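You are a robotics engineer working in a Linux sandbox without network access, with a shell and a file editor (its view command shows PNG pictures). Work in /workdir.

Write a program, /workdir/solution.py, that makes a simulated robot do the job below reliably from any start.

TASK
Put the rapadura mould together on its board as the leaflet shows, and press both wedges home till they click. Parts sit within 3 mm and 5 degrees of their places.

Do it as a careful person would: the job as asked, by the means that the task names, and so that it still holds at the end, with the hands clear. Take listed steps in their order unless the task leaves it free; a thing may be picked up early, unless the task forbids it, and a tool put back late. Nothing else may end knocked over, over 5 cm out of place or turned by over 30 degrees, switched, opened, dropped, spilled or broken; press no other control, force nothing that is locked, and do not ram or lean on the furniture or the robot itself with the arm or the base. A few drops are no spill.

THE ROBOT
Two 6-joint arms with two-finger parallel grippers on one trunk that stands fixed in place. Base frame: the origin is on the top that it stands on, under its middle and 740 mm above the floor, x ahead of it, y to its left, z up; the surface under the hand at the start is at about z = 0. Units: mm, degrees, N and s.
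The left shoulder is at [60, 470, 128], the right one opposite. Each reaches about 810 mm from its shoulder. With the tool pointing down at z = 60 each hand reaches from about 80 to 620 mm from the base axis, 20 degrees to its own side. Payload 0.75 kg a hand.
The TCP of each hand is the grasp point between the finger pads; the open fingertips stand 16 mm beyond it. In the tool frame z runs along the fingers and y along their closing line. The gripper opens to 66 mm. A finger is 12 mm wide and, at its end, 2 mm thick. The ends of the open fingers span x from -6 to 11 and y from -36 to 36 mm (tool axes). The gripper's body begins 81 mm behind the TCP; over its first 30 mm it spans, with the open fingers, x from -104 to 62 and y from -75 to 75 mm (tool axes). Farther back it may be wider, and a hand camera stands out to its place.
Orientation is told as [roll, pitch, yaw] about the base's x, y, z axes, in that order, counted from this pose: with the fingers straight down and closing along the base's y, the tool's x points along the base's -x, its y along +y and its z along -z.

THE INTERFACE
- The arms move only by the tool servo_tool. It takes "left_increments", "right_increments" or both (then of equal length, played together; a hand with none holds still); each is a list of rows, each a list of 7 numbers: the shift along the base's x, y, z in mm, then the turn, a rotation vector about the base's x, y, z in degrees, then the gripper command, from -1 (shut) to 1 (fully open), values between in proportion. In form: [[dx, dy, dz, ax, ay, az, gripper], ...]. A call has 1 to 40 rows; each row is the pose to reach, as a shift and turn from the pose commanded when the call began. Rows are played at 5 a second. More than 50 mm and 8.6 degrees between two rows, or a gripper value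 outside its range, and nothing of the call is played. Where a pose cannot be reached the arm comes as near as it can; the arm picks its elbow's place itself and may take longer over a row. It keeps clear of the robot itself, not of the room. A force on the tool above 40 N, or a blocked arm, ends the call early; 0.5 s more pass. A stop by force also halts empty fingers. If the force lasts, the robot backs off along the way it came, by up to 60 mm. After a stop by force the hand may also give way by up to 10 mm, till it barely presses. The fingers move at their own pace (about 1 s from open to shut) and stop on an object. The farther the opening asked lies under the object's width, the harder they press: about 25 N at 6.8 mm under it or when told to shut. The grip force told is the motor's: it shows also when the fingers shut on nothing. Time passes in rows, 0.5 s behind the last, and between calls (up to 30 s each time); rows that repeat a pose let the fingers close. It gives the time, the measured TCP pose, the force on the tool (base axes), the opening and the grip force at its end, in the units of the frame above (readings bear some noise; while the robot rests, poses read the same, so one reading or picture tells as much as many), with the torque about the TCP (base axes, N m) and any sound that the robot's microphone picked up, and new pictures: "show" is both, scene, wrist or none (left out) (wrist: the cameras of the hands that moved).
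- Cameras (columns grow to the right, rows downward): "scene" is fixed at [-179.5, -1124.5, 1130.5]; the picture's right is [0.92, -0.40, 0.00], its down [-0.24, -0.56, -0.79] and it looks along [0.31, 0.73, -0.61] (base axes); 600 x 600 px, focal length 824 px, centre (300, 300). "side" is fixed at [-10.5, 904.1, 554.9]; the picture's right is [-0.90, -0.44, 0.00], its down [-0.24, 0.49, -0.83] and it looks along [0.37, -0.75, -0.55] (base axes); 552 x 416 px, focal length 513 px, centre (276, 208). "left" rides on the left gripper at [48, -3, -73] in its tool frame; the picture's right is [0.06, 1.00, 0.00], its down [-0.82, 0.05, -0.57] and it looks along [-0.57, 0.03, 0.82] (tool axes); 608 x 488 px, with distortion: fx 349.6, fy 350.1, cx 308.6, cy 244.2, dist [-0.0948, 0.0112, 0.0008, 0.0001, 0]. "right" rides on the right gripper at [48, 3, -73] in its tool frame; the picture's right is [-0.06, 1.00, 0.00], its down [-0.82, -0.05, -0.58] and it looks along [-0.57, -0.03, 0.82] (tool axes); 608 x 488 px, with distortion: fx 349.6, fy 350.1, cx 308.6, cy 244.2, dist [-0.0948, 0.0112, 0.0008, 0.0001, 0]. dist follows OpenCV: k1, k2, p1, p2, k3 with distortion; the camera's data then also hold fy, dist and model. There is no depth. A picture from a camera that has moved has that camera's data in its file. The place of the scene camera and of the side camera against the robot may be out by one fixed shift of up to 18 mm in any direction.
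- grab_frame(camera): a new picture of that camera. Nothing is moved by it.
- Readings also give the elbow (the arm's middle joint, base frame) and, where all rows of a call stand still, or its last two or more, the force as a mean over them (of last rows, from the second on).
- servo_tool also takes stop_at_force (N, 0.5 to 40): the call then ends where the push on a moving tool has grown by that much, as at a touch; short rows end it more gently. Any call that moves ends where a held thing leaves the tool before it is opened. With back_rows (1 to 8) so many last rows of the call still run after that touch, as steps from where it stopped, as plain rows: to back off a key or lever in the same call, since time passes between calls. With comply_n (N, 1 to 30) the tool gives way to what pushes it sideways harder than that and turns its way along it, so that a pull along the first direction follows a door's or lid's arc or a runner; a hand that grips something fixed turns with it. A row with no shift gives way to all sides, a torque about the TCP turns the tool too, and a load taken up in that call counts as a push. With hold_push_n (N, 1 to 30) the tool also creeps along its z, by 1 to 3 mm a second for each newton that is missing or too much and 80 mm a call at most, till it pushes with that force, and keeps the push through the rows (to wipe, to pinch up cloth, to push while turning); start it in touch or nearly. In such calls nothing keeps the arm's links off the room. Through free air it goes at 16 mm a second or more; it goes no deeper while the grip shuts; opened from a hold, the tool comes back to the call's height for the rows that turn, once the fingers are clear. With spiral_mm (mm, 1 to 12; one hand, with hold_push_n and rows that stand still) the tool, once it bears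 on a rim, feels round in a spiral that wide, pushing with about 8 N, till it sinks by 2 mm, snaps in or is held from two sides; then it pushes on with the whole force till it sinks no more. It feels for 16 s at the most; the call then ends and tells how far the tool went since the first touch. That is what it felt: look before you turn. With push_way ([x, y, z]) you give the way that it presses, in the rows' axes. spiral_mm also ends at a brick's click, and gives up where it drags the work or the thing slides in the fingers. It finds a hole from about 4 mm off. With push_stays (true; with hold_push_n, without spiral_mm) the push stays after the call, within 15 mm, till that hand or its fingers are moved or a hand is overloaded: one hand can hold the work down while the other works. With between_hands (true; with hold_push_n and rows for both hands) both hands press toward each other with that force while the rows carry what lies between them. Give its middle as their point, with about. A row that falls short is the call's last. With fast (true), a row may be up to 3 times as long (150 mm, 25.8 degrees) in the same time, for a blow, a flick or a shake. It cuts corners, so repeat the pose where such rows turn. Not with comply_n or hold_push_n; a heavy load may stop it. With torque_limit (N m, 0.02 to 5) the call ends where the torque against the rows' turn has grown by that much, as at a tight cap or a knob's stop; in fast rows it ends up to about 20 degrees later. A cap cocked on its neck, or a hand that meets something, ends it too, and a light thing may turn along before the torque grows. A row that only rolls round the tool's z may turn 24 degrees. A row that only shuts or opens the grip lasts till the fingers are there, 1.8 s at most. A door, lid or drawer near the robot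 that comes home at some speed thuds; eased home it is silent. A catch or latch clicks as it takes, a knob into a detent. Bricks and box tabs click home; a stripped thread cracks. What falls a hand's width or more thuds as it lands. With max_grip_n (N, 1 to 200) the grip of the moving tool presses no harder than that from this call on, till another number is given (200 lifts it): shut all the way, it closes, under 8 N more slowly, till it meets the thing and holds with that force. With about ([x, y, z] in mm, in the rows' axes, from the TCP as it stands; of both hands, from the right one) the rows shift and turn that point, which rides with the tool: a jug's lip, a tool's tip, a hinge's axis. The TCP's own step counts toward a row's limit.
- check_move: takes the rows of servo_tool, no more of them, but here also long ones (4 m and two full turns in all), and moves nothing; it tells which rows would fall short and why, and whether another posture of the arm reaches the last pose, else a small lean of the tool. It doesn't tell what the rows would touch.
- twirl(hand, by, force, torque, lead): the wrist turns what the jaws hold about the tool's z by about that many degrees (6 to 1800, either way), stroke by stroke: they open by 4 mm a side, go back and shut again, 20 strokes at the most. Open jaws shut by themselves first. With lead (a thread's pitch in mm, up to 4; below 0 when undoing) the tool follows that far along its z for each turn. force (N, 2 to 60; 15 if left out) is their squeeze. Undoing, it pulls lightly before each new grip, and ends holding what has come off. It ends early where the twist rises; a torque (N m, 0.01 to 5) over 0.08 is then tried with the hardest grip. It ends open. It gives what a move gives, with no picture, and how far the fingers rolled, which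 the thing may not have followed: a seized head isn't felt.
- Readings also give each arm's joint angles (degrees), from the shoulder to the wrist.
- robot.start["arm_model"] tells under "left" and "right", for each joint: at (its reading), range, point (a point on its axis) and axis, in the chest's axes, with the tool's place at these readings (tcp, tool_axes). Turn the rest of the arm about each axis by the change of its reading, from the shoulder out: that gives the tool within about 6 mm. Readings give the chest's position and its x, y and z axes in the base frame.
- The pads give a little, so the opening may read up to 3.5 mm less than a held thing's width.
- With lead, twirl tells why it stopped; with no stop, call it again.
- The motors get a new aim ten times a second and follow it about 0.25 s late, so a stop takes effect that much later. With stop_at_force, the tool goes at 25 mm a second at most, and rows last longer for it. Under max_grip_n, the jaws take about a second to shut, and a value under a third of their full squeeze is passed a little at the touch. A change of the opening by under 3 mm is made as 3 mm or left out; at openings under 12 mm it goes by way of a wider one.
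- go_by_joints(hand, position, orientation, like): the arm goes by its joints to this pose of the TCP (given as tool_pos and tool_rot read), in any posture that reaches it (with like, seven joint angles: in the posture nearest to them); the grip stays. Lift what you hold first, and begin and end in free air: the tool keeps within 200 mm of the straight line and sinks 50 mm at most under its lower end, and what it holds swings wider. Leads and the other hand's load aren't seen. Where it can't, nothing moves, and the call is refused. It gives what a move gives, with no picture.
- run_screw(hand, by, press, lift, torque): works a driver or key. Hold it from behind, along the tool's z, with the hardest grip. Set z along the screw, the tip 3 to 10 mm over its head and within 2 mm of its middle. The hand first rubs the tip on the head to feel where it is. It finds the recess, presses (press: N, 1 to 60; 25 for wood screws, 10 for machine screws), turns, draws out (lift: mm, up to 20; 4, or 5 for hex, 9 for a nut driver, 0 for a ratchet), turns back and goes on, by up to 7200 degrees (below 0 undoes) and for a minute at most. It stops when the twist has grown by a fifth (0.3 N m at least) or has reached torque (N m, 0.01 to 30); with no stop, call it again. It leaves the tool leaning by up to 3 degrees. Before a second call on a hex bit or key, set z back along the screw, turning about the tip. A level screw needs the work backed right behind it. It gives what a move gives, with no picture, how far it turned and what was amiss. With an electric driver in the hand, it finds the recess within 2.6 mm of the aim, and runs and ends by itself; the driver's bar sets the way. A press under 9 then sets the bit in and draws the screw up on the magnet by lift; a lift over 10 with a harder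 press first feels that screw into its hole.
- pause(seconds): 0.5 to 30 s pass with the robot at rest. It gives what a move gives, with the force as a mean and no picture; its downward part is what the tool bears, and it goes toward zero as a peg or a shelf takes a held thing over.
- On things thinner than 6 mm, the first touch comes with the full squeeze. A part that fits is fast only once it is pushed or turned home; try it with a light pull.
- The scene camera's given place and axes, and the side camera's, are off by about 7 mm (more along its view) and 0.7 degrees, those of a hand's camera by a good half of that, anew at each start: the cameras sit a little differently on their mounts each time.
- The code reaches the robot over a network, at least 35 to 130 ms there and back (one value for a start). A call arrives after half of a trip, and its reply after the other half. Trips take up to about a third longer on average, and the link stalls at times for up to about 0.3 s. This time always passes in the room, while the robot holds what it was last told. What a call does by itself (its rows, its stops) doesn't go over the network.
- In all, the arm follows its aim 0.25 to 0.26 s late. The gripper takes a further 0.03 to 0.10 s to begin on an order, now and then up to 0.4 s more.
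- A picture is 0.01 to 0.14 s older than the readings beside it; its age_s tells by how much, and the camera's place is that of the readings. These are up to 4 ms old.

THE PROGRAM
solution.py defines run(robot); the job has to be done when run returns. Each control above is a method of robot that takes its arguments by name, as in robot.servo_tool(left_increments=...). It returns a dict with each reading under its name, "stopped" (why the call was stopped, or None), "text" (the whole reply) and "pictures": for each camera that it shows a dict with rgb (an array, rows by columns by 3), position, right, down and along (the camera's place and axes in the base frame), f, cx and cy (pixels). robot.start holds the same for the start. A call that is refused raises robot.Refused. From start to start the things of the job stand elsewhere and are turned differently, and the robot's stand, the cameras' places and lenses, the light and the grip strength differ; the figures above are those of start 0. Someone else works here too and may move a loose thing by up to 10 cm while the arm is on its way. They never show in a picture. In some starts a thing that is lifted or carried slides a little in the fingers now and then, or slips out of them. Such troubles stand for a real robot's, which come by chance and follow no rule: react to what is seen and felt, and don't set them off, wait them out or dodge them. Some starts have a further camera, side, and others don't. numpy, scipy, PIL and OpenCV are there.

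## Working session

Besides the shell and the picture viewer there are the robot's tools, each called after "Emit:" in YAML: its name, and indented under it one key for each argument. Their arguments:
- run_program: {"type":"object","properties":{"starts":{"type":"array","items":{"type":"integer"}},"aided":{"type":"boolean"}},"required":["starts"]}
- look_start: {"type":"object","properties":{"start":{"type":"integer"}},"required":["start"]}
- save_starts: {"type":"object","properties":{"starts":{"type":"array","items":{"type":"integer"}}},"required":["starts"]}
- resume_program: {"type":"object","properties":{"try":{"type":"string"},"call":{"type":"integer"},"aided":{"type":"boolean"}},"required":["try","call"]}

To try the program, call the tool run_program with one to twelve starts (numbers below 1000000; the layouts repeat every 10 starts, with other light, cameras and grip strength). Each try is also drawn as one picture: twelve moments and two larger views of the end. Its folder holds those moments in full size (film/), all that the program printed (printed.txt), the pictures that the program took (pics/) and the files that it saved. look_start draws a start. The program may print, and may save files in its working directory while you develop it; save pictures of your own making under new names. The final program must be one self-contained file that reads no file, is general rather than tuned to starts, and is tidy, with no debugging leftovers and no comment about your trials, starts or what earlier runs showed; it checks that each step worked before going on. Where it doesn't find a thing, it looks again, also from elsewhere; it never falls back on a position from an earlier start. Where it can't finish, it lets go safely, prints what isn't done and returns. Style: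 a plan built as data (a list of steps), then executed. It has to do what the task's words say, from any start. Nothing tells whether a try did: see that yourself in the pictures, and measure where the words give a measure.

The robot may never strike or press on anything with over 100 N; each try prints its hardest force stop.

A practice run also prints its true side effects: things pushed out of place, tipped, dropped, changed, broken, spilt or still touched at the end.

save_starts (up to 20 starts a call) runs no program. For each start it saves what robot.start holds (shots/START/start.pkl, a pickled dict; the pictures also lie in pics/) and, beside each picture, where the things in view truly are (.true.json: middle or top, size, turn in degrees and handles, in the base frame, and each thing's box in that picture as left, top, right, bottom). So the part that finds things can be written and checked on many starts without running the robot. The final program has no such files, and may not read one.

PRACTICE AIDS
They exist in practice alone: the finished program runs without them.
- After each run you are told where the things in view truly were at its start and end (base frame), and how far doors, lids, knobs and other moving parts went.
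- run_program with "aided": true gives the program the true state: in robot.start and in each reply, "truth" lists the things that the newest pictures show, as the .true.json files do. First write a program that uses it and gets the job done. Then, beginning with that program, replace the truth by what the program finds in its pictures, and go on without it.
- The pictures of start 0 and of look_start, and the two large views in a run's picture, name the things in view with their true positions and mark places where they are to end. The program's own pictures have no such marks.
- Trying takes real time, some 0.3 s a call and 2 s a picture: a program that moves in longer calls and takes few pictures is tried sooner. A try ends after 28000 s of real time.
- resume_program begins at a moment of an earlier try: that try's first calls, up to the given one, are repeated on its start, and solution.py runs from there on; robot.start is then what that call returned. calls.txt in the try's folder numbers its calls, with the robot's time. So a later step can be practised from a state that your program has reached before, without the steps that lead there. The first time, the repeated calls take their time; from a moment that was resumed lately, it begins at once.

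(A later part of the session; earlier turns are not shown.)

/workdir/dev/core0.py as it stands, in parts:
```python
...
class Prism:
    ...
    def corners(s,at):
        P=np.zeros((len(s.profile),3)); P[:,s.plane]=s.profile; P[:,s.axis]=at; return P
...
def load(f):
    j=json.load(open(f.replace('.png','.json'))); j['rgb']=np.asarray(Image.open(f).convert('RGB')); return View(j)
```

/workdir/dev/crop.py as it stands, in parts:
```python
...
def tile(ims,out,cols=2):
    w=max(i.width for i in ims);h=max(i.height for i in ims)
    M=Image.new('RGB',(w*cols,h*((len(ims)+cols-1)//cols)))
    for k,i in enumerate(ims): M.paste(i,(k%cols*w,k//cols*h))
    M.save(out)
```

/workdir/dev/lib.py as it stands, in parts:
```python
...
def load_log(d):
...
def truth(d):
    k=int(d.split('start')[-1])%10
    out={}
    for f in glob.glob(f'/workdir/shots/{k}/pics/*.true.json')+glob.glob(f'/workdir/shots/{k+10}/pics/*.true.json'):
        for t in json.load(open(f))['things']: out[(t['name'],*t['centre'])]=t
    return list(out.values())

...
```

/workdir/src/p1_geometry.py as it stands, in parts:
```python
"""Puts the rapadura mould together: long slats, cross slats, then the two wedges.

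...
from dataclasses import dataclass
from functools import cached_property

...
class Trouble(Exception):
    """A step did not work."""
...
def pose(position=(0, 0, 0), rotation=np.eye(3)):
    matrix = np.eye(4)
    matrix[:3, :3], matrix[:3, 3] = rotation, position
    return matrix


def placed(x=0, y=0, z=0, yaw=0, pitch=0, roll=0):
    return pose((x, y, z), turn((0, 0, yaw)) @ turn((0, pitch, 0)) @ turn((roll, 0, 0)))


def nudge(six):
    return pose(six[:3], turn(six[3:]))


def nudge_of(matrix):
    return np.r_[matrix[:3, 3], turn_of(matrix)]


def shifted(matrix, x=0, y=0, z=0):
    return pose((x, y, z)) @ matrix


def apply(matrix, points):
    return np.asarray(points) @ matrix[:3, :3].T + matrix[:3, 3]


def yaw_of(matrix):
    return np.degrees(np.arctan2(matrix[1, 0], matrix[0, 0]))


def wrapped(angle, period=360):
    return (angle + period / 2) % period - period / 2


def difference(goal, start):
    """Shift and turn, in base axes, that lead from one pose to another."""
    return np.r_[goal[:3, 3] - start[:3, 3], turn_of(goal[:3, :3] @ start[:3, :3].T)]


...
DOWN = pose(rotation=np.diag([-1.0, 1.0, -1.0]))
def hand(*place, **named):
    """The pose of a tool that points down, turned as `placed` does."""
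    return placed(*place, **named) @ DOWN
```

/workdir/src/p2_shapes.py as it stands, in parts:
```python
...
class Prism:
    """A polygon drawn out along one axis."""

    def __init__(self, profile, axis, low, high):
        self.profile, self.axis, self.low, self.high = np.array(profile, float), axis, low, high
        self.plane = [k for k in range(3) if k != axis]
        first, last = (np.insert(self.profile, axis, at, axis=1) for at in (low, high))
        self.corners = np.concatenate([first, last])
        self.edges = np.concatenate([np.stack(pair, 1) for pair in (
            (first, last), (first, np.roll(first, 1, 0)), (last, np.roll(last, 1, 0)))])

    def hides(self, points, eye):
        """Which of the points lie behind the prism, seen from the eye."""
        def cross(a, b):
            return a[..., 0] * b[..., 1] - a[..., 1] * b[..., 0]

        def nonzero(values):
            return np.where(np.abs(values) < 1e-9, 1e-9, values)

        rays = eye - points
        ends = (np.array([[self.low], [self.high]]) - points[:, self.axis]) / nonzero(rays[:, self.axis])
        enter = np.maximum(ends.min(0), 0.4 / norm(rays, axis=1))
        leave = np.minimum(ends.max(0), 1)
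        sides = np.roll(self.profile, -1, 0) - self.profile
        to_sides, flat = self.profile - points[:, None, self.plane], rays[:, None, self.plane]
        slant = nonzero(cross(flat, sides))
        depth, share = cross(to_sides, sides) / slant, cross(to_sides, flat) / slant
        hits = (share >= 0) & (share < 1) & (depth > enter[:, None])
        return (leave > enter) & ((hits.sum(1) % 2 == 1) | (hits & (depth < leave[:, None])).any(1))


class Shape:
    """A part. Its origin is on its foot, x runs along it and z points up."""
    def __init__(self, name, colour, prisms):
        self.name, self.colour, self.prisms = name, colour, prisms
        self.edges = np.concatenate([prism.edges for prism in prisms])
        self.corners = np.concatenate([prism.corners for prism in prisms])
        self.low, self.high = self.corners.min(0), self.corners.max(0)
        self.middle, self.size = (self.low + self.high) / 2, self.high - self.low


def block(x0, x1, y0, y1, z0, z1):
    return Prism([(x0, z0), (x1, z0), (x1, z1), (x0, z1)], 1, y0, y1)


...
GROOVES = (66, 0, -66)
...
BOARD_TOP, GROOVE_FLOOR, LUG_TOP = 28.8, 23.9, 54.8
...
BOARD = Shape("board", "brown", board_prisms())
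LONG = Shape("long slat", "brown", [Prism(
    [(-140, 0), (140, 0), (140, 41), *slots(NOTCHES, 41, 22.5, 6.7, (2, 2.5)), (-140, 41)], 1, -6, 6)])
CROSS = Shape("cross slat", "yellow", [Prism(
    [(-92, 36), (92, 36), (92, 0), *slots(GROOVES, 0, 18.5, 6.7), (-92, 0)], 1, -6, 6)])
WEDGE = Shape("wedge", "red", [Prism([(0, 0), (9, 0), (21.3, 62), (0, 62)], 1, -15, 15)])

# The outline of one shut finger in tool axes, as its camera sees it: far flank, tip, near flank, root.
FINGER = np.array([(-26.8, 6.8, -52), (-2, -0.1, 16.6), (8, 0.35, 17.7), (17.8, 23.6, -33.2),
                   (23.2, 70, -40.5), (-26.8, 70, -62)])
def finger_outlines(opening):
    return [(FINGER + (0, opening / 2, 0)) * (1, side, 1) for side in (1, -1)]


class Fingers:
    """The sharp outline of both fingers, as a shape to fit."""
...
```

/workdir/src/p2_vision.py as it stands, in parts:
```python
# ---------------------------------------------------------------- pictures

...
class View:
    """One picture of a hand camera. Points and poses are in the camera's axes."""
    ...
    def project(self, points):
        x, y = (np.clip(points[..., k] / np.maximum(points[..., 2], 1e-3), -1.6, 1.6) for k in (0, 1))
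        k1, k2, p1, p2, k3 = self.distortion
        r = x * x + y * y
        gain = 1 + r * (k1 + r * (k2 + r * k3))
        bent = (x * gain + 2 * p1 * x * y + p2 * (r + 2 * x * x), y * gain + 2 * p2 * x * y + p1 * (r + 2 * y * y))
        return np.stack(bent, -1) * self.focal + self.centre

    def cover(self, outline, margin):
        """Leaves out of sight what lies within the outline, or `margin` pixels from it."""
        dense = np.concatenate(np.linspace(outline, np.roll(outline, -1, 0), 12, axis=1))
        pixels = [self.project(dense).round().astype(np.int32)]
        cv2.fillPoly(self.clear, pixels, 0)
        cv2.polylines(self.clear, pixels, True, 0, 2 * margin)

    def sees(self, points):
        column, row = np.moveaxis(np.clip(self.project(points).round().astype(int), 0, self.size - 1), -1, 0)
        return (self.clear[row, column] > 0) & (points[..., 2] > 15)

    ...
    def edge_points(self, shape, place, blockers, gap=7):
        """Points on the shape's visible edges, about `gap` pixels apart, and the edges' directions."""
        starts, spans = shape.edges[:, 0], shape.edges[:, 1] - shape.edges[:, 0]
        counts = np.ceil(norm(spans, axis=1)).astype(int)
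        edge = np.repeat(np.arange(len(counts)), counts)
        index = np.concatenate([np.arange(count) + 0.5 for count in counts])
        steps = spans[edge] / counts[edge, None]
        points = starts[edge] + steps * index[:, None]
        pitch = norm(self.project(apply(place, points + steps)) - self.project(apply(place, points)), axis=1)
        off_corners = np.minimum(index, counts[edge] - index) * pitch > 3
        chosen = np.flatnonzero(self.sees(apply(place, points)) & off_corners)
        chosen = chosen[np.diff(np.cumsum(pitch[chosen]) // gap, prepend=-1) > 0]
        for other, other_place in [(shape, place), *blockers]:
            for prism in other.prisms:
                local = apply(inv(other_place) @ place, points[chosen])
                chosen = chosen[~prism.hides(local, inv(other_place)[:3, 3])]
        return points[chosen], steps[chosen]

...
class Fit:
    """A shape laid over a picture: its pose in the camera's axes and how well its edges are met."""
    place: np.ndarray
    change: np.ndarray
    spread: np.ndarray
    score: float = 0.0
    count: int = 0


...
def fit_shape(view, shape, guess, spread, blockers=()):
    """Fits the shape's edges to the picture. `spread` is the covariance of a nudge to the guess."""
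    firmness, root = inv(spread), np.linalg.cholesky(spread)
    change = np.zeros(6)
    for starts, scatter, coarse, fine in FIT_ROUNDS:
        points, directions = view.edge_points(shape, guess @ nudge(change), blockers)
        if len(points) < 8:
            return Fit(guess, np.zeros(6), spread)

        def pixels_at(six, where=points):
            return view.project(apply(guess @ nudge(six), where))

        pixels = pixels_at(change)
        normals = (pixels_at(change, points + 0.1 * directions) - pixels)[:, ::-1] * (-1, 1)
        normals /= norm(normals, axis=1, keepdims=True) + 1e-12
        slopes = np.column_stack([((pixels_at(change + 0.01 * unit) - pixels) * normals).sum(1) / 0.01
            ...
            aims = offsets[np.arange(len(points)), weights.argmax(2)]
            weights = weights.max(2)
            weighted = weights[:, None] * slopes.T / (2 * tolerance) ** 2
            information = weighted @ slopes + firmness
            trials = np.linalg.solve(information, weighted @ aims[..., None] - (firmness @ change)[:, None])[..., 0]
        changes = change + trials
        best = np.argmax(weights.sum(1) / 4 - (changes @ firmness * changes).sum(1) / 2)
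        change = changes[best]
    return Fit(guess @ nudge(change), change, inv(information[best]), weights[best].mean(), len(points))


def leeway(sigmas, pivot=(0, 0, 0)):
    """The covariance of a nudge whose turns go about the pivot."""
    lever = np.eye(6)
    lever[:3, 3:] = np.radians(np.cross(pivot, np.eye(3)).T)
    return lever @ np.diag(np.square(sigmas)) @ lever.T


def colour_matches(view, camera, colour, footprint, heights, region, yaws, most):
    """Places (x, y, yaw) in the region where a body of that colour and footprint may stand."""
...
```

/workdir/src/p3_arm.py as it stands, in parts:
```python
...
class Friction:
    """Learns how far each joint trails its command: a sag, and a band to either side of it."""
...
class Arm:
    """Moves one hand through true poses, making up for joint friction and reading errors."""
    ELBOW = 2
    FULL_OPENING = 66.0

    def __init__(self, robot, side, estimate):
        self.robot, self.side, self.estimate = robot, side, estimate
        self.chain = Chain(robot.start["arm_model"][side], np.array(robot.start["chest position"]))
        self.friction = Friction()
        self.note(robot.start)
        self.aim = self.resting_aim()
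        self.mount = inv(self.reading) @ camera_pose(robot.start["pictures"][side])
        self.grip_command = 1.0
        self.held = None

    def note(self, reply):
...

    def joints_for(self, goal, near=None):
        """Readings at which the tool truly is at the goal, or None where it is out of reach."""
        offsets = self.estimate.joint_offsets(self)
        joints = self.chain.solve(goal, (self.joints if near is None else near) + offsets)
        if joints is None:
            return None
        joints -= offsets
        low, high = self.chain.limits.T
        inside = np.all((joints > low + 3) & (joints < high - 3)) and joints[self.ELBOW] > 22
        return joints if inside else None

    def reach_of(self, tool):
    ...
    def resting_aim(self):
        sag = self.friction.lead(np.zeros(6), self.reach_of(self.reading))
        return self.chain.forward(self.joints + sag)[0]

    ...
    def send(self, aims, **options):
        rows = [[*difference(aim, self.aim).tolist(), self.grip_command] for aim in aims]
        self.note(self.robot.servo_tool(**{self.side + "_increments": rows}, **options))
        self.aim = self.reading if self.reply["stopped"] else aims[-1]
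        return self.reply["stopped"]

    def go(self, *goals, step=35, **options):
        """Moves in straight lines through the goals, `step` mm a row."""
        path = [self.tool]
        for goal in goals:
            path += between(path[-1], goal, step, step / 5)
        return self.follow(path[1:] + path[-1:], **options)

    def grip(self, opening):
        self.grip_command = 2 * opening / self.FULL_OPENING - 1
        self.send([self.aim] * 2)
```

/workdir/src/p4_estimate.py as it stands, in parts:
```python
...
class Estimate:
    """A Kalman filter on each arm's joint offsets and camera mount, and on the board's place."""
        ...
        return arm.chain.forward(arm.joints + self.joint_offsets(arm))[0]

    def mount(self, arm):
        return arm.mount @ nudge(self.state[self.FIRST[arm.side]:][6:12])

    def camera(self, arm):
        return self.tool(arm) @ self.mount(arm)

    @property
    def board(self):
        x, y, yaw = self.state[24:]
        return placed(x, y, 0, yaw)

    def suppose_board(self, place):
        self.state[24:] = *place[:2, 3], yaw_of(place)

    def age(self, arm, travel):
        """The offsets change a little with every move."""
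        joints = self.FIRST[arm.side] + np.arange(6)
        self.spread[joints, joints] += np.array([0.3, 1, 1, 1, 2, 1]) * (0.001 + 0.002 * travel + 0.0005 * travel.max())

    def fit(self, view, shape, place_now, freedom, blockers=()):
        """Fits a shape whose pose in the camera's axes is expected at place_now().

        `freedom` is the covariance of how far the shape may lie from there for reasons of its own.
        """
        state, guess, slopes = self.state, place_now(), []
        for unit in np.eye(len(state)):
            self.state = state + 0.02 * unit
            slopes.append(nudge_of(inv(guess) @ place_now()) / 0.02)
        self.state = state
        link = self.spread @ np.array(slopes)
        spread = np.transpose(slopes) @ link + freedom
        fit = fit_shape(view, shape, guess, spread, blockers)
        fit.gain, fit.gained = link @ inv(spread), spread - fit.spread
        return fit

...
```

```bash
cd /workdir; python3 - <<'E'
import re
def sub(f,a,b):
    s=open(f).read(); assert a in s,(f,a); open(f,'w').write(s.replace(a,b,1))
f='src/p2_shapes.py'
sub(f,'''    """A polygon drawn out along one axis."""

    def __init__(self, profile, axis, low, high):
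        self.profile, self.axis, self.low, self.high = np.array(profile, float), axis, low, high
        self.plane = [k for k in range(3) if k != axis]
        first, last = (np.insert(self.profile, axis, at, axis=1) for at in (low, high))
        self.corners = np.concatenate([first, last])
''','''    """A polygon drawn out along one axis of its frame."""

    def __init__(self, profile, axis, low, high, frame=np.eye(4)):
        self.profile, self.axis, self.low, self.high = np.array(profile, float), axis, low, high
        self.frame, self.plane = frame, [k for k in range(3) if k != axis]
        ends = np.array([np.insert(self.profile, axis, at, axis=1) for at in (low, high)])
        self.box = ends.min((0, 1)), ends.max((0, 1))
        first, last = apply(frame, ends)
        self.corners = np.concatenate([first, last])
''')
sub(f,'''    def hides(self, points, eye):''','''    def moved(self, place):
        return Prism(self.profile, self.axis, self.low, self.high, place @ self.frame)

    def distance(self, points):
        """How far the nearest of the points is from the box around the prism."""
        local = apply(inv(self.frame), points)
        beyond = np.maximum(self.box[0] - local, local - self.box[1])
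        return (norm(np.maximum(beyond, 0), axis=1) + np.minimum(beyond.max(1), 0)).min()

    def hides(self, points, eye):''')
sub(f,'''        rays = eye - points
''','''        points, eye = apply(inv(self.frame), points), apply(inv(self.frame), eye)
        rays = eye - points
''')
sub(f,'''self.high - self.low

''','''self.high - self.low

    def moved(self, place):
        return [prism.moved(place) for prism in self.prisms]

''')
sub(f,'''
# The outline of one shut''','''HOLDER = Shape("pocket", "brown", [block(-20, 35, -22, 22, -6, 16)])

# The outline of one shut''')
f='src/p2_vision.py'
sub(f,'''        for other, other_place in [(shape, place), *blockers]:
            for prism in other.prisms:
                local = apply(inv(other_place) @ place, points[chosen])
                chosen = chosen[~prism.hides(local, inv(other_place)[:3, 3])]
''','''        for prism in shape.prisms:
            chosen = chosen[~prism.hides(points[chosen], inv(place)[:3, 3])]
        for prism in blockers:
            chosen = chosen[~prism.hides(apply(place, points[chosen]), np.zeros(3))]
''')
sub(f,'''    """A shape laid over a picture: its pose in the camera's axes and how well its edges are met."""
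    place: np.ndarray
    change: np.ndarray
    spread: np.ndarray
    score: float = 0.0
    count: int = 0
''','''    """A shape laid over a picture: the nudge to the guess, and how well how many edge points are met."""
    change: np.ndarray
    spread: np.ndarray
    prior: np.ndarray
    score: float = 0.0
    count: int = 0
''')
sub(f,"return Fit(guess, np.zeros(6), spread)","return Fit(np.zeros(6), spread, spread)")
sub(f,"return Fit(guess @ nudge(change), change, inv(information[best]), weights[best].mean(), len(points))","return Fit(change, inv(information[best]), spread, weights[best].mean(), len(points))")
f='src/p4_estimate.py'
s=open(f).read(); i=s.index('    def fit(self')
open(f,'w').write(s[:i]+'''    def fit(self, view, shape, place_now, freedom, blockers=(), learn_above=1.0):
        """Fits a shape whose pose in the camera's axes is expected at place_now().

        `freedom` is the covariance of how far the shape may lie from there for reasons of its own.
        A fit that scores above `learn_above` also corrects the estimate.
        """
        state, guess, slopes = self.state, place_now(), []
        for unit in np.eye(len(state)):
            self.state = state + 0.02 * unit
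            slopes.append(nudge_of(inv(guess) @ place_now()) / 0.02)
        self.state = state
        link = self.spread @ np.array(slopes)
        fit = fit_shape(view, shape, guess, np.transpose(slopes) @ link + freedom, blockers)
        if fit.score > learn_above and fit.count > 40:
            gain = link @ inv(fit.prior)
            self.state = state + gain @ fit.change
            self.spread = self.spread - gain @ (fit.prior - fit.spread) @ gain.T
        return fit


''')
f='src/p3_arm.py'
sub(f,'''    ELBOW = 2
    FULL_OPENING = 66.0
''','''    FULL_OPENING = 66.0
    MOST_WAIST, LEAST_ELBOW = 75.5, 22
''')
sub(f,'''        self.friction = Friction()
''','''        self.limits = self.chain.limits + (3, -3)
        self.limits[0, 1], self.limits[2, 0] = self.MOST_WAIST, self.LEAST_ELBOW
        self.friction = Friction()
''')
sub(f,'''        self.held = None
''','''        self.view = None
        self.held, self.hold = None, np.eye(4)
''')
sub(f,'''    def joints_for(self, goal, near=None):''','''    @property
    def camera(self):
        return self.estimate.camera(self)

    def joints_for(self, goal, near=None, margin=0):''')
sub(f,'''        low, high = self.chain.limits.T
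        inside = np.all((joints > low + 3) & (joints < high - 3)) and joints[self.ELBOW] > 22
        return joints if inside else None
''','''        low, high = self.limits.T
        return joints if np.all((joints > low + 6 * margin) & (joints < high - margin)) else None
''')
sub(f,'''    def grip(self, opening):''','''    def settle(self, goal, tolerance):
        """Goes to the goal, and corrects till the readings agree with it."""
        for _ in range(4):
            if self.go(goal) or norm(difference(goal, self.tool) * (1, 1, 1, 1.5, 1.5, 1.5)) < tolerance:
                break

    def relax(self):
        """Takes the push off whatever the tool touches."""
        self.send([self.resting_aim()])

    def grip(self, opening):''')
E
cat > src/p5_scene.py <<'E'
# ---------------------------------------------------------------- what is where

@dataclass(eq=False)
class Part:
    shape: Shape
    place: np.ndarray

    @property
    def middle(self):
        return apply(self.place, self.shape.middle)

    @property
    def prisms(self):
        return self.shape.moved(self.place) + (HOLDER.moved(self.place) if self.shape is WEDGE else [])


@dataclass(eq=False)
class Seat:
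    """Where a part belongs, in the board's axes, and how far above that it first meets the mould."""
    shape: Shape
    place: np.ndarray
    entry: float


@dataclass
class Search:
    """How one kind of loose part is looked for."""
    heights: tuple
    foot: float
    sigmas: tuple
    flips: tuple
    yaw_step: int
    least_score: float
    views: tuple


SEARCHES = {
    LONG: Search((4, 20, 40), 0, (10, 3, 0.3, 0.5, 0.1, 2), (0,), 3, 0.55, (
        ("left", hand(330, 450, 300, 0, 20)), ("left", hand(380, 440, 300, -90, 20)),
        ("left", hand(380, 560, 300, -90, 20)), ("left", hand(260, 380, 300, 0, 15)))),
    CROSS: Search((36,), 0, (8, 3, 0.3, 0.5, 0.1, 2), (0,), 3, 0.6, (
        ("right", hand(330, -220, 280, 90, 15)), ("right", hand(200, -160, 280, 90, 10)),
        ("right", hand(220, -130, 280, 0, 10)), ("right", hand(380, -150, 280, 0, 15)))),
    WEDGE: Search((42, 66), 6, (3, 3, 0.5, 1, 2, 12), (0, 180), 15, 0.62, (
        ("right", hand(420, -130, 230, 0, 0)), ("right", hand(470, -220, 230, 80, 0)),
        ("right", hand(400, -40, 230, -30, 5)), ("right", hand(380, -250, 250, 0, 10)))),
}
TABLE = (0, 700, -400, 700)


class Scene:
    """What the hand cameras have found: the board, the parts seated on it and the loose ones."""

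    def __init__(self, robot):
        self.robot, self.estimate = robot, Estimate()
        self.arms = {side: Arm(robot, side, self.estimate) for side in ("left", "right")}
        self.board_found = False
        self.mould, self.filled, self.loose = BOARD, [], []
        for arm in self.arms.values():
            self.estimate.fit(View(robot.start["pictures"][arm.side]), Fingers(arm.opening),
                              lambda: inv(self.estimate.mount(arm)), leeway((0.1,) * 3 + (0.02,) * 3), learn_above=0.6)

    @property
    def board(self):
        return self.estimate.board

    def add(self, seat):
        self.filled.append(seat)
        self.mould = Shape("mould", "brown", self.mould.prisms + seat.shape.moved(seat.place))

    def prisms(self, without=None):
        """Everything that stands on the table."""
        loose = [prism for part in self.loose if part is not without for prism in part.prisms]
        return loose + (self.mould.moved(self.board) if self.board_found else [])

    def blockers(self, arm, prisms):
        """The prisms and what the hand holds, in the camera's axes."""
        held = arm.held.moved(arm.tool @ arm.hold) if arm.held else []
        to_camera = inv(arm.camera)
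        return [prism.moved(to_camera) for prism in prisms + held]

    def look(self, arm):
        """Takes a picture; measures the held part and the mould in it."""
        arm.view = View(self.robot.grab_frame(camera=arm.side)["pictures"][arm.side])
        for outline in finger_outlines(arm.opening):
            arm.view.cover(apply(inv(self.estimate.mount(arm)), outline), 7)
        if arm.held:
            self.measure_hold(arm)
        return self.measure_board(arm) if self.board_found else None

    def measure_hold(self, arm):
        freedom = leeway((3, 0.3, 2, 0.5, 3, 0.4), pivot=apply(inv(arm.hold), (3, 0, 8)))
        fit = self.estimate.fit(arm.view, arm.held, lambda: inv(self.estimate.mount(arm)) @ arm.hold, freedom)
        if fit.score > 0.45:
            arm.hold = arm.hold @ nudge(fit.change)

    def measure_board(self, arm):
        loose = [prism for part in self.loose for prism in part.prisms]
        return self.estimate.fit(arm.view, self.mould, lambda: inv(arm.camera) @ self.board,
                                 leeway((0.3,) * 3 + (0.06,) * 3), self.blockers(arm, loose), learn_above=0.42)

    def find_board(self, arm):
        matches = colour_matches(arm.view, arm.camera, "brown", BOARD.size[:2], (5, 28), (100, 650, -150, 450),
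                                 range(-120, -59, 2), 1)
        for x, y, yaw in matches:
            self.estimate.suppose_board(placed(x, y, 0, yaw))
            self.board_found = self.measure_board(arm).score > 0.5
        return self.board_found

    def measure(self, arm, shape, guess, freedom, prisms, learn_above=1.0):
        """Where the last picture shows a part that is about at the guess, and the fit."""
        fit = self.estimate.fit(arm.view, shape, lambda: inv(arm.camera) @ guess, freedom,
                                self.blockers(arm, prisms), learn_above)
        return guess @ nudge(freedom @ inv(fit.prior) @ fit.change), fit

    def on_board(self, point):
        return np.all(np.abs(apply(inv(self.board), point)[:2]) < BOARD.high[:2] + 8)

    def spot(self, arm, shape):
        """Notes the loose parts of one kind that the last picture shows whole."""
        search = SEARCHES[shape]
        for x, y, yaw in colour_matches(arm.view, arm.camera, shape.colour, shape.size[:2], search.heights, TABLE,
                                        range(0, 180, search.yaw_step), 8):
            if self.on_board((x, y, 0)):
                continue
            fits = []
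            for flip in search.flips:
                guess = placed(x, y, search.foot, yaw + flip) @ placed(-shape.middle[0])
                hiding = self.mould.moved(self.board) + (HOLDER.moved(guess) if shape is WEDGE else [])
                fits.append(self.measure(arm, shape, guess, leeway(search.sigmas, shape.middle * (1, 1, 0)), hiding))
            place, fit = max(fits, key=lambda pair: pair[1].score)
            top = apply(inv(arm.camera) @ place, shape.corners[shape.corners[:, 2] == shape.high[2]])
            known = any(prism.distance([apply(place, shape.middle)]) < 4 for prism in self.prisms())
            if fit.score > search.least_score and arm.view.sees(top).all() and not known:
                self.loose.append(Part(shape, place))

    def confirm(self, arm, part):
        """Measures a loose part again, from near. False where it is not there any more."""
        freedom = leeway((3, 3, 0.3, 0.5, 1.5 if part.shape is WEDGE else 0.1, 2.5), part.shape.middle * (1, 1, 0))
        hiding = self.prisms(without=part) + part.prisms[1:]
        place, fit = self.measure(arm, part.shape, part.place, freedom, hiding, learn_above=0.55)
        if fit.score > 0.5:
            part.place = place
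        return fit.score > 0.5

    def misfit(self, arm, seat):
        """How the part in the seat lies off it (a nudge), or None where the picture shows none there."""
        goal = self.board @ seat.place
        pitch = 4 if seat.shape is WEDGE else 1.5
        fits = [self.measure(arm, seat.shape, shifted(goal, z=lift), leeway((1.5, 1, 3, 2.5, pitch, 0.7)), self.prisms())
                for lift in np.arange(0, seat.entry + 1, 9)]
        place, fit = max(fits, key=lambda pair: pair[1].score)
        return nudge_of(inv(goal) @ place) if fit.score > 0.45 else None


E
cat > src/p6_grasp.py <<'E'
# ---------------------------------------------------------------- grasps

FINGERTIP = 17


def hand_points(opening):
    """Points on the fingers, the camera and the gripper's body, in tool axes."""
    fingers = [(x, side * (opening / 2 + y), FINGERTIP - up) for up in np.arange(0, 70, 4.0) for side in (1, -1)
               for x in np.linspace(-4 - 0.35 * up, 9 + 0.2 * up, 4) for y in (0, 2 + 0.46 * up)]
    camera = [(x, y, z) for x, z in ((40, -72), (65, -61), (78, -80)) for y in range(-24, 25, 8)]
    body = [(x, y, -81) for x in np.linspace(-104, 62, 18) for y in np.linspace(-75, 75, 16)]
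    return np.array(fingers + camera + body)


def clearance(points, prisms):
    return min([points[:, 2].min()] + [prism.distance(points) for prism in prisms])


@dataclass
class Grasp:
    """A way to take a part: the tool's pose in the part's axes before and after the fingers shut."""
    open_pose: np.ndarray
    shut_pose: np.ndarray
    opening: float
    cost: float


def grasps(shape):
    """All grasps of an upright part across its y, the best first."""
    if shape is WEDGE:
        depth, opening, choices = 22, 46, product((0, 180), (10,), (-25, -15, -32, 0, 15, 25), (0,))
    else:
        offsets = (0, 15, -15, 30, -30) if shape is LONG else (33, -33, 45, -45, 60, -60)
        depth, opening = 21, 28
        choices = product((0, 180), offsets, (0, 8, -8, 15, -15, 22, -22, 28, -28), (0, 7, -7, 13, -13))
    found = []
    for flip, offset, lean, roll in choices:
        pads = placed(offset, 0, shape.high[2] - depth + 8, flip, -lean)
        to_tool = DOWN @ placed(-3, 0, 8 - FINGERTIP)
        cost = abs(offset) / 10 + (lean / 12) ** 2 + abs(roll)
        found.append(Grasp(pads @ placed(roll=roll) @ to_tool, pads @ to_tool, opening + abs(roll) / 2, cost))
    return sorted(found, key=lambda grasp: grasp.cost)


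E
cat > src/p7_job.py <<'E'
# ---------------------------------------------------------------- the job

PARKED = {"left": hand(260, 420, 240), "right": hand(260, -400, 240)}
CARRY_HEIGHT = 76
SAFE_HEIGHT = 135


class Job:
    """The steps of the job."""

    def __init__(self, robot):
        self.robot, self.scene = robot, Scene(robot)
        self.left, self.right = self.scene.arms["left"], self.scene.arms["right"]

    # ------------------------------------------------------------ moving about

    def move(self, arm, *goals, **options):
        stopped = arm.go(*goals, **options)
        if stopped:
            raise Trouble(f"the {arm.side} arm was stopped: {stopped}")

    def raised(self, arm, tool):
        """A pose above the given one that is clear of all parts, drawn in towards the shoulder if need be."""
        inward = arm.chain.points[0] - tool[:3, 3]
        inward = inward[:2] / norm(inward[:2])
        for pull in range(0, 100, 10):
            high = shifted(tool, *(pull * inward), max(SAFE_HEIGHT - tool[2, 3], 0))
            if arm.joints_for(high, margin=0.5) is not None:
                break
        return high

    def travel(self, arm, goal):
        """Takes the empty hand over all parts to the goal, with the other hand out of the way."""
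        other = self.left if arm is self.right else self.right
        if norm(other.tool[:3, 3] - PARKED[other.side][:3, 3]) > 30:
            self.move(other, self.raised(other, other.tool), PARKED[other.side], step=42)
        self.move(arm, self.raised(arm, arm.tool), self.raised(arm, goal), goal, step=42)

    def view(self, arm, goal):
        self.travel(arm, goal)
        return self.scene.look(arm)

    def steer(self, arm, goal_now, miss_of, tolerance):
        """Goes to a pose that is known better with every picture, till the picture agrees."""
        for _ in range(5):
            arm.settle(goal_now(), tolerance)
            self.scene.look(arm)
            print('   steer', np.round(miss_of(), 2))
            if miss_of() < tolerance:
                return
        if miss_of() > 3 * tolerance:
            raise Trouble(f"the {arm.side} hand does not come to its place")

    # ------------------------------------------------------------ finding things

    def find_board(self):
        for goal in (hand(360, 300, 230, -90), hand(300, 170, 280), hand(380, 250, 300, -90, 10)):
            self.view(self.left, goal)
            if self.scene.find_board(self.left):
                break
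        else:
            raise Trouble("the board is not to be seen")
        for arm, goal in ((self.left, hand(-80, 0, 140)), (self.left, hand(-20, 0, 170, 90)),
                          (self.right, hand(200, 0, 170, 180)), (self.right, hand(230, 30, 170, 0, -15))):
            self.view(arm, self.scene.board @ goal)

    def survey(self, shape):
        """Looks till all parts of a kind that are not seated yet have been seen."""
        scene = self.scene
        scene.loose = [part for part in scene.loose if part.shape is not shape]
        wanted = sum(seat.shape is shape and seat not in scene.filled for seat in SEATS)
        for side, goal in SEARCHES[shape].views:
            self.view(scene.arms[side], goal)
            scene.spot(scene.arms[side], shape)
            parts = [part for part in scene.loose if part.shape is shape]
            if len(parts) >= wanted:
                break
        print('  found', shape.name, [(*part.middle[:2].round(), round(yaw_of(part.place))) for part in parts])
        if not parts:
            raise Trouble(f"no loose {shape.name} is to be seen")
        return parts

    # ------------------------------------------------------------ taking a part

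    def can_use(self, arm, tool, rise):
        joints = arm.joints_for(tool, margin=1)
        return joints is not None and arm.joints_for(shifted(tool, z=rise), joints, margin=1) is not None

    def choose(self, arm, parts, goals):
        """The best part and grasp with which the arm can bring it to one of the goals, and that goal."""
        best, least = None, np.inf
        for part in parts:
            obstacles = self.scene.prisms(without=part)
            for grasp in grasps(part.shape):
                if grasp.cost >= least:
                    break
                tool = part.place @ grasp.open_pose
                if not self.can_use(arm, tool, CARRY_HEIGHT):
                    continue
                room = clearance(apply(tool, hand_points(grasp.opening)), obstacles)
                for goal in goals:
                    there = goal @ grasp.shut_pose
                    swing = abs(wrapped(yaw_of(there @ DOWN) - (yaw_of(tool @ DOWN))))
                    cost = grasp.cost + max(8 - room, 0) ** 2 / 4 + swing / 200 + self.awkwardness(arm, there)
                    if cost < least and self.can_use(arm, there, 50):
                        best, least = (part, grasp, goal), cost
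        return best, least

    def awkwardness(self, arm, tool):
        """Less where the camera is on the shoulder's side of the hand."""
        outward = tool[:2, 3] - arm.chain.points[0, :2]
        return 1 + tool[:2, 0] @ outward / norm(outward)

    def take(self, arm, part, grasp):
        scene = self.scene
        arm.grip_command = 2 * grasp.opening / arm.FULL_OPENING - 1
        self.travel(arm, shifted(part.place @ grasp.open_pose, z=CARRY_HEIGHT))
        for lift in (CARRY_HEIGHT, 32, 32, 32):
            arm.settle(shifted(part.place @ grasp.open_pose, z=lift), 1.5)
            scene.look(arm)
            if not scene.confirm(arm, part):
                raise Trouble(f"the {part.shape.name} is not where it was")
            miss = difference(shifted(part.place @ grasp.open_pose, z=lift), arm.tool)
            print('   take', lift, miss)
            if lift < CARRY_HEIGHT and norm(miss[:2]) < 2.5:
                break
        self.move(arm, part.place @ grasp.open_pose, step=8, stop_at_force=20)
        arm.settle(part.place @ grasp.open_pose, 1.2)
        hold = inv(arm.tool) @ part.place
        arm.grip(0)
        print('   gripped', arm.opening, difference(part.place @ grasp.open_pose, arm.tool))
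        if abs(arm.opening - part.shape.size[1]) > 4:
            raise Trouble(f"the fingers did not shut on the {part.shape.name}")
        ideal = inv(grasp.shut_pose)
        arm.held, arm.hold = part.shape, shifted(ideal, *(hold[:3, 3] - inv(grasp.open_pose)[:3, 3]) * (1, 0, 1))
        scene.loose.remove(part)
        start = arm.tool
        self.move(arm, shifted(start, z=20), step=7)
        self.move(arm, shifted(start, z=CARRY_HEIGHT), step=20)
        scene.look(arm)
        print('   hold', nudge_of(grasp.shut_pose @ arm.hold))

    def carry(self, arm, goal):
        """Brings the held part over the goal, keeping it away from the leaflet behind the board."""
        place = arm.tool @ arm.hold
        back = shifted(place, x=min(self.scene.board[0, 3] + 30 - place[0, 3], 0))
        over = shifted(goal, z=max(CARRY_HEIGHT - goal[2, 3], 0))
        self.move(arm, *(stop @ inv(arm.hold) for stop in (back, over)), step=25)

    def let_go(self, arm):
        arm.relax()
        arm.grip(arm.held.size[1] + 14)
        arm.held = None
        self.move(arm, shifted(arm.tool, z=35), step=10)

    # ------------------------------------------------------------ seating a part

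    def insert(self, arm, seat, flip):
        scene = self.scene

        def tool_at(lift, along=0):
            return shifted(scene.board @ seat.place @ placed(along) @ flip, z=lift) @ inv(arm.hold)

        def off():
            return nudge_of(inv(scene.board @ seat.place) @ arm.tool @ arm.hold @ flip)

        def miss():
            foot = seat.shape.corners[seat.shape.corners[:, 2] == 0]
            return norm((apply(nudge(off()), foot) - foot)[:, :2], axis=1).max()

        self.carry(arm, shifted(scene.board @ seat.place @ flip, z=seat.entry + 12))
        scene.look(arm)
        self.steer(arm, lambda: tool_at(seat.entry + 7), miss, 1.0)
        print('   above', off())
        if seat.shape is LONG:
            arm.go(tool_at(-3), step=4, touching=True)
            print('   down', off(), arm.force)
            arm.go(tool_at(-3, 3), tool_at(-3, -3), tool_at(-3), step=2, touching=True)
            print('   wiggled', off(), arm.force)
        elif seat.shape is CROSS:
            arm.go(tool_at(21), step=4, touching=True)
            print('   stage 1', off(), arm.force)
            self.steer(arm, lambda: tool_at(21), miss, 0.7)
            low = next(lift for lift in range(-2, 30) if clearance(
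                apply(tool_at(max(lift, 0)), hand_points(12)), scene.mould.moved(scene.board)) > 1.5)
            for along in (0, 1, -1, 2, -2):
                arm.go(tool_at(20, along), step=2, touching=True)
                arm.go(tool_at(max(low, 13), along), step=2, touching=True)
                print('   stage 2', along, low, off(), arm.force)
                if off()[2] < 15.5:
                    break
            arm.go(tool_at(low, off()[0]), step=3, touching=True)
            print('   down', off(), arm.force)
        else:
            for lift in (20, 10, 5, 0, -5, -10, -15):
                arm.go(tool_at(lift), step=4, touching=True)
                print('   down', lift, off(), arm.force, [v for k, v in arm.reply.items() if 'sound' in k], arm.reply['stopped'])
            print(arm.reply['text'])
        scene.look(arm)
        print('   seen', off())
        self.let_go(arm)
        scene.look(arm)
        print('   misfit', scene.misfit(arm, seat))
        scene.add(seat)

    def stage(self, parts):
        """Has the right hand stand a cross slat where the left one reaches it."""
        scene = self.scene
        best, least = None, np.inf
        for part in parts:
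            obstacles = scene.prisms(without=part)
            spots = []
            for x, y, yaw in product(range(200, 330, 10), (-130, -145), (-90, -75, -105)):
                spot = placed(x, y, 0, yaw)
                line = apply(spot, [(along, 0, 18) for along in range(-80, 81, 10)])
                room = min(prism.distance(line) for prism in obstacles)
                spots.append((norm(spot[:2, 3] - (60, 470)) / 20 + max(32 - room, 0), spot))
            cost, spot = min(spots, key=lambda pair: pair[0])
            choice, more = self.choose(self.right, [part], [spot, spot @ placed(yaw=180)])
            if cost + more < least:
                best, least = choice, cost + more
        if best is None:
            raise Trouble("no cross slat can be reached")
        part, grasp, spot = best
        arm = self.right
        print('  stage', part.middle, spot[:3, 3], nudge_of(grasp.open_pose @ DOWN))
        self.take(arm, part, grasp)
        self.carry(arm, spot)
        scene.look(arm)
        arm.settle(shifted(spot, z=10) @ inv(arm.hold), 1.5)
        arm.go(shifted(spot, z=-4) @ inv(arm.hold), step=3, touching=True)
        part.place = arm.tool @ arm.hold
        print('   set down', nudge_of(inv(spot) @ part.place))
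        part.place = placed(*part.place[:2, 3], 0, yaw_of(part.place))
        self.let_go(arm)
        scene.loose.append(part)

    def fill(self, seat):
        scene = self.scene
        arm = self.right if seat.shape is WEDGE else self.left
        flips = [placed(yaw=yaw) for yaw in ((0,) if seat.shape is WEDGE else (0, 180))]
        parts = self.survey(seat.shape)
        goals = [scene.board @ seat.place @ flip for flip in flips]
        choice, cost = self.choose(arm, parts, goals)
        if seat.shape is CROSS and cost > 11:
            self.stage(parts)
            choice, cost = self.choose(arm, parts, goals)
        if choice is None:
            raise Trouble(f"no {seat.shape.name} can be reached")
        part, grasp, goal = choice
        print('  chose', part.middle, nudge_of(grasp.open_pose @ DOWN), round(cost, 1))
        flip = next(flip for flip, one in zip(flips, goals) if one is goal)
        self.take(arm, part, grasp)
        self.insert(arm, seat, flip)

    def clear_hands(self):
        self.travel(self.left, PARKED["left"])


SEATS = ([Seat(LONG, placed(0, y, GROOVE_FLOOR), 5) for y in GROOVES]
         + [Seat(CROSS, placed(x, 0, BOARD_TOP, 90), 36) for x in (-35, 35, 105, -105)]
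         + [Seat(WEDGE, placed(111.5, y, BOARD_TOP), 36) for y in (-33, 33)])

PLAN = [("find the board", Job.find_board),
        ("find the wedges", Job.survey, WEDGE),
        *((f"seat a {seat.shape.name}", Job.fill, seat) for seat in SEATS),
        ("clear the hands", Job.clear_hands)]


def run(robot):
    job = Job(robot)
    for name, step, *arguments in PLAN:
        print(name)
        step(job, *arguments)
E
sed -i 's/^from functools import cached_property/from functools import cached_property\nfrom itertools import product/' src/p1_geometry.py
cat > src/logger.py <<'E'


import pickle as _pickle, traceback as _tb, builtins as _bi
_FITS=[]; _OUT=[]; _LOG=[]
def print(*a):
    s=' '.join(str(x) for x in a).replace('np.float64',''); _OUT.append(f'{len(_LOG)-1:3d} '+s)
class _Logged:
    def __init__(s, robot):
        s._r=robot; s.start=robot.start; s.Refused=robot.Refused; _LOG.append(('start',{},s._strip(robot.start)))
    def _strip(s,o):
        o=dict(o); o['pictures']={k:{a:b for a,b in p.items() if a!='rgb'} for k,p in (o.get('pictures') or {}).items()}; return o
    def __getattr__(s,name):
        def call(**kw):
            o=getattr(s._r,name)(**kw); _LOG.append((name,kw,s._strip(o))); return o
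        return call
_init=View.__init__
def _new_init(self,picture):
    _init(self,picture); self.call=len(_LOG)-1; self.pos=picture['position']
View.__init__=_new_init
_fit=fit_shape
def fit_shape(view,shape,guess,spread,blockers=()):
    f=_fit(view,shape,guess,spread,blockers); T=guess@nudge(f.change)
    P,_=view.edge_points(shape,T,blockers,gap=5)
    _FITS.append(dict(call=view.call,pos=view.pos,name=getattr(shape,'name','fingers'),guess=guess,place=T,score=float(f.score),count=f.count,change=f.change,sd=np.sqrt(np.diag(f.spread)),prior=spread,px=view.project(apply(T,P)).astype(np.float16)))
    return f
_run=run
def run(robot):
    np.set_printoptions(suppress=True,linewidth=200,precision=1)
    r=_Logged(robot)
    try: _run(r)
    except Exception: print(_tb.format_exc()[-900:])
    finally:
        _pickle.dump(_LOG,open('log.pkl','wb')); _pickle.dump(_FITS,open('fits.pkl','wb')); open('out.txt','w').write('\n'.join(_OUT)+'\n')
        _bi.print('\n'.join(_OUT[-2:])[-400:])
E
cat > build.sh <<'E'
#!/bin/bash
cd /workdir; cat src/p1_geometry.py src/p2_shapes.py src/p2_vision.py src/p3_arm.py src/p4_estimate.py src/p5_scene.py src/p6_grasp.py src/p7_job.py > solution.py
[ "$1" = final ] || cat src/logger.py >> solution.py
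python3 -c "import ast;ast.parse(open('/workdir/solution.py').read())" && python3 -m pyflakes solution.py 2>/dev/null; true
E
chmod +x build.sh; ./build.sh
cat > dev/show.py <<'E'
"""show.py rundir call[,call..] [scale] [minscore]: overlays of the fits"""
from lib import *
import cv2
d=glob.glob(f'/workdir/runs/{sys.argv[1]}*')[0]; log=load_log(d); F=pickle.load(open(d+'/fits.pkl','rb')); sc=float(sys.argv[3]) if len(sys.argv)>3 else 1
ms=float(sys.argv[4]) if len(sys.argv)>4 else 0
pics=[k for k,e in enumerate(log) if e[2]['pictures'] and k]
calls=[]
for w in sys.argv[2].split(','):
    if '-' in w: a,b=map(int,w.split('-')); calls+=[k for k in pics if a<=k<=b]
    else: calls.append(max(k for k in pics if k<=int(w)))
ims=[]
col={'mould':(0,255,255),'board':(0,255,255),'long slat':(0,255,0),'cross slat':(60,60,255),'wedge':(255,255,255)}
for k in calls:
    p=next(iter(log[k][2]['pictures'].values())); im=(255*(p['rgb']/255.)**.7).astype(np.uint8); im=cv2.resize(im,None,fx=sc,fy=sc,interpolation=cv2.INTER_CUBIC if sc>1 else cv2.INTER_AREA); t=[]
    for f in F:
        if f['call']==k:
            t.append(f"{f['name'][0]}{f['score']:.2f}/{f['count']}")
            if f['score']<ms: continue
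            for u in f['px'].astype(float): cv2.circle(im,tuple(np.round(((u+.5)*sc-.5)*16).astype(int).tolist()),9,col.get(f['name'],(255,0,255)),-1,cv2.LINE_AA,4)
    if 'scene' not in log[k][2]['pictures']: im=np.ascontiguousarray(im[::-1,::-1])
    cv2.putText(im,f'{k} '+' '.join(t),(4,14),0,.42,(255,255,0),1,cv2.LINE_AA); ims.append(Image.fromarray(im))
tile(ims,'v/m.png',min(len(ims),max(1,int(1900/(608*sc)))))
E
python3 - <<'E'
import time,pickle,sys
sys.path.insert(0,'/workdir')
import solution as S, numpy as np
class R: 
    start=pickle.load(open('/workdir/shots/0/start.pkl','rb'))
j=S.Job(R); sc=j.scene; sc.estimate.suppose_board(S.placed(370,150,0,-90)); sc.board_found=True
np.set_printoptions(suppress=True,precision=1,linewidth=200)
sys.path.insert(0,'/workdir/dev'); from lib import truth
for k in range(10):
    sc.estimate.suppose_board(S.placed(370 if k in (0,1,3) else 320,150,0,-90))
    sh={'long slat':S.LONG,'cross slat':S.CROSS,'wedge':S.WEDGE}; sc.loose=[]
    for t in truth(f'start{k}'):
        if t['name'] in sh and not any(np.linalg.norm(p.middle-t['centre'])<5 for p in sc.loose): s=sh[t['name']]; sc.loose.append(S.Part(s,S.pose(t['centre'])@S.placed(yaw=t['yaw'])@S.pose(-s.middle)))
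    print(k)
    for p in sc.loose:
        t0=time.time(); seat=next(s for s in S.SEATS[::-1] if s.shape is p.shape) if p.shape is not S.CROSS else S.SEATS[5]
        if p.shape is S.LONG and k>1: continue
        arm=j.right if p.shape is S.WEDGE else j.left
        goals=[sc.board@seat.place@S.placed(yaw=y) for y in ((0,) if p.shape is S.WEDGE else (0,180))]
        c,cost=j.choose(arm,[p],goals)
        o=''
        if c: T=p.place@c[1].open_pose; U=c[2]@c[1].shut_pose; o=f'{cost:.1f} at {c[1].open_pose[0,3]:.0f} z {T[:3,2]*100} yaw {S.yaw_of(T@S.DOWN):.0f} -> {S.yaw_of(U@S.DOWN):.0f}'
        if p.shape is S.CROSS:
            c,cost=j.choose(j.right,[p],[S.placed(250,-130,0,90),S.placed(250,-130,0,-90)]); o+=f' | R {cost:.1f}'
        print('  ',p.shape.name,p.middle[:2],o,round(time.time()-t0,1))
E
```

```text
0
   long slat [391. 372.] 0.6 at 3 z [   0.    0. -100.] yaw -13 -> -90 0.0
   long slat [352. 455.] 0.6 at 3 z [   0.    0. -100.] yaw -6 -> -90 0.0
   long slat [444. 538.] 0.7 at 3 z [   0.    0. -100.] yaw 13 -> -90 0.0
   cross slat [191. -52.] 11.1 at -30 z [-11.59  -3.77 -99.25] yaw -72 -> 0 | R 3.5 0.4
   cross slat [ 281. -154.] 7.6 at -34 z [ -2.61 -37.37 -92.72] yaw -94 -> 0 | R 3.4 0.5
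   cross slat [ 357. -166.] 12.5 at -62 z [ -1.64 -46.92 -88.29] yaw -92 -> 0 | R 3.4 1.1
   cross slat [ 409. -197.]  | R 3.5 3.2
   wedge [493. -91.] 2.8 at 9 z [ -1.81  25.82 -96.59] yaw 94 -> 90 0.0
   wedge [ 497. -145.] 2.8 at 9 z [ -1.81  25.82 -96.59] yaw 94 -> 90 0.0
1
   long slat [348. 397.] 0.6 at -3 z [   0.    0. -100.] yaw -179 -> -90 0.1
   long slat [351. 469.] 0.7 at 3 z [   0.    0. -100.] yaw 1 -> -90 0.0
   long slat [453. 532.] 0.6 at 3 z [   0.    0. -100.] yaw -6 -> -90 0.0
   cross slat [ 172. -160.] 7.2 at -44 z [-13.72 -21.95 -96.59] yaw -122 -> 0 | R 3.6 0.4
   cross slat [ 311. -138.] 8.7 at -39 z [-11.58 -35.63 -92.72] yaw 72 -> 180 | R 3.5 0.6
   cross slat [ 403. -197.]  | R 15.9 4.3
   cross slat [ 434. -160.] 62.9 at -61 z [ 22.5  -45.74 -86.03] yaw -90 -> 0 | R 21.0 5.1
   wedge [ 502. -146.] 2.9 at 9 z [-12.55  22.64 -96.59] yaw 119 -> 90 0.0
   wedge [ 528. -194.] 2.9 at 9 z [-12.55  22.64 -96.59] yaw 119 -> 90 0.0
2
   cross slat [ 165. -191.] 20.6 at -39 z [-23.13 -36.1  -90.34] yaw 89 -> -0 | R 3.4 2.4
   cross slat [ 253. -165.] 7.5 at -39 z [ -8.43 -36.5  -92.72] yaw 77 -> -0 | R 3.5 0.4
   cross slat [ 316. -138.] 8.0 at -34 z [  1.96 -37.41 -92.72] yaw -87 -> 0 | R 3.4 0.5
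   cross slat [ 429. -132.] 17.4 at -61 z [ 17.85 -34.82 -92.03] yaw -81 -> 0 | R 3.5 2.1
   wedge [ 507. -131.] 2.7 at 9 z [  1.81  25.82 -96.59] yaw 86 -> 90 0.0
   wedge [ 503. -185.] 2.7 at 9 z [  1.81  25.82 -96.59] yaw 86 -> 90 0.0
3
   cross slat [ 211. -189.] 10.5 at -61 z [-15.24 -34.22 -92.72] yaw -114 -> 0 | R 3.5 0.7
   cross slat [ 337. -159.] 8.8 at -46 z [  6.5  -36.89 -92.72] yaw -80 -> 0 | R 3.5 0.6
   cross slat [ 409. -191.]  | R 3.4 3.2
   cross slat [ 461. -138.] 41.5 at -67 z [ 24.86 -44.5  -86.03] yaw 93 -> 180 | R 3.5 3.2
   wedge [520. -37.] 5.6 at 11 z [  6.61  41.74 -90.63] yaw 81 -> 90 0.1
   wedge [512. -90.] 2.8 at 9 z [  4.05  25.56 -96.59] yaw 81 -> 90 0.0
4
   cross slat [ 99. -71.]  | R 19.9 2.0
   cross slat [168. -96.]  | R 3.5 1.9
   cross slat [ 273. -154.] 5.8 at -38 z [  2.26 -25.78 -96.59] yaw 95 -> -0 | R 3.4 0.3
   cross slat [ 392. -194.]  | R 3.5 3.1
   wedge [471.  -8.] 5.6 at 11 z [ 13.06  40.19 -90.63] yaw 72 -> 90 0.1
   wedge [454. -59.] 2.8 at 9 z [  8.    24.62 -96.59] yaw 72 -> 90 0.0
5
   cross slat [ 113. -142.]  | R 10.2 2.4
   cross slat [ 191. -143.] 12.8 at -38 z [ -8.97 -26.98 -95.87] yaw 97 -> -0 | R 3.4 0.8
   cross slat [ 242. -133.] 4.6 at -37 z [  0.49 -13.91 -99.03] yaw 92 -> -0 | R 3.4 0.2
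   cross slat [ 294. -141.] 5.8 at -32 z [  4.49 -25.49 -96.59] yaw -80 -> 0 | R 3.5 0.3
   wedge [463. -91.] 2.7 at 9 z [  0.9   25.87 -96.59] yaw 88 -> 90 0.0
   wedge [ 461. -145.] 2.7 at 9 z [  0.9   25.87 -96.59] yaw 88 -> 90 0.0
6
   cross slat [ 131. -106.] 7.4 at -39 z [-23.06 -29.52 -92.72] yaw 52 -> -0 | R 5.2 0.3
   cross slat [ 225. -160.] 5.7 at -38 z [ -2.26 -25.78 -96.59] yaw 85 -> -0 | R 3.4 0.2
   cross slat [ 440. -170.]  | R 3.4 3.1
   cross slat [ 281. -155.] 7.0 at -50 z [  1.35 -25.85 -96.59] yaw 93 -> -0 | R 3.4 0.4
   wedge [ 555. -104.] 4.6 at 15 z [ 15.21  20.94 -96.59] yaw -126 -> -90 0.0
   wedge [ 524. -148.] 2.9 at 9 z [ 15.21  20.94 -96.59] yaw 54 -> 90 0.0
7
   cross slat [170. -33.] 11.2 at -30 z [-12.04  -1.91 -99.25] yaw -81 -> 0 | R 3.5 0.4
   cross slat [ 258. -138.] 5.8 at -38 z [  4.05 -25.56 -96.59] yaw 99 -> -0 | R 3.5 0.3
   cross slat [ 333. -135.] 6.9 at -50 z [ -0.45 -25.88 -96.59] yaw 89 -> -0 | R 3.4 0.4
   cross slat [ 400. -141.] 9.7 at -35 z [  9.76 -45.92 -88.29] yaw -78 -> 0 | R 3.5 0.6
   wedge [488. -53.] 2.8 at 9 z [  8.43  24.47 -96.59] yaw 71 -> 90 0.0
   wedge [ 471. -104.] 2.8 at 9 z [  8.43  24.47 -96.59] yaw 71 -> 90 0.0
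8
   cross slat [ 113. -137.]  | R 16.5 2.7
   cross slat [ 181. -157.] 8.7 at -51 z [ -6.5  -36.89 -92.72] yaw 80 -> -0 | R 3.5 0.4
   cross slat [ 268. -139.] 5.8 at -32 z [  8.85 -24.32 -96.59] yaw -70 -> 0 | R 3.5 0.3
   cross slat [ 395. -161.] 10.8 at -47 z [ 23.47 -40.66 -88.29] yaw -60 -> 0 | R 3.6 0.8
   wedge [524. -97.] 4.4 at 15 z [  0.45  25.88 -96.59] yaw -91 -> -90 0.0
   wedge [ 523. -151.] 2.7 at 9 z [  0.45  25.88 -96.59] yaw 89 -> 90 0.0
9
   cross slat [127. -67.]  | R 5.1 1.6
   cross slat [ 253. -155.] 6.2 at -32 z [  0.9  -25.87 -96.59] yaw -88 -> 0 | R 3.4 0.3
   cross slat [ 212. -152.] 6.2 at -32 z [  0.9  -25.87 -96.59] yaw -88 -> 0 | R 3.4 0.3
   cross slat [ 468. -107.]  | R 3.5 3.2
   wedge [550. -64.]  0.1
   wedge [ 557. -117.] 9.9 at 17 z [ -6.46  52.6  -84.8 ] yaw -83 -> -90 0.1
```

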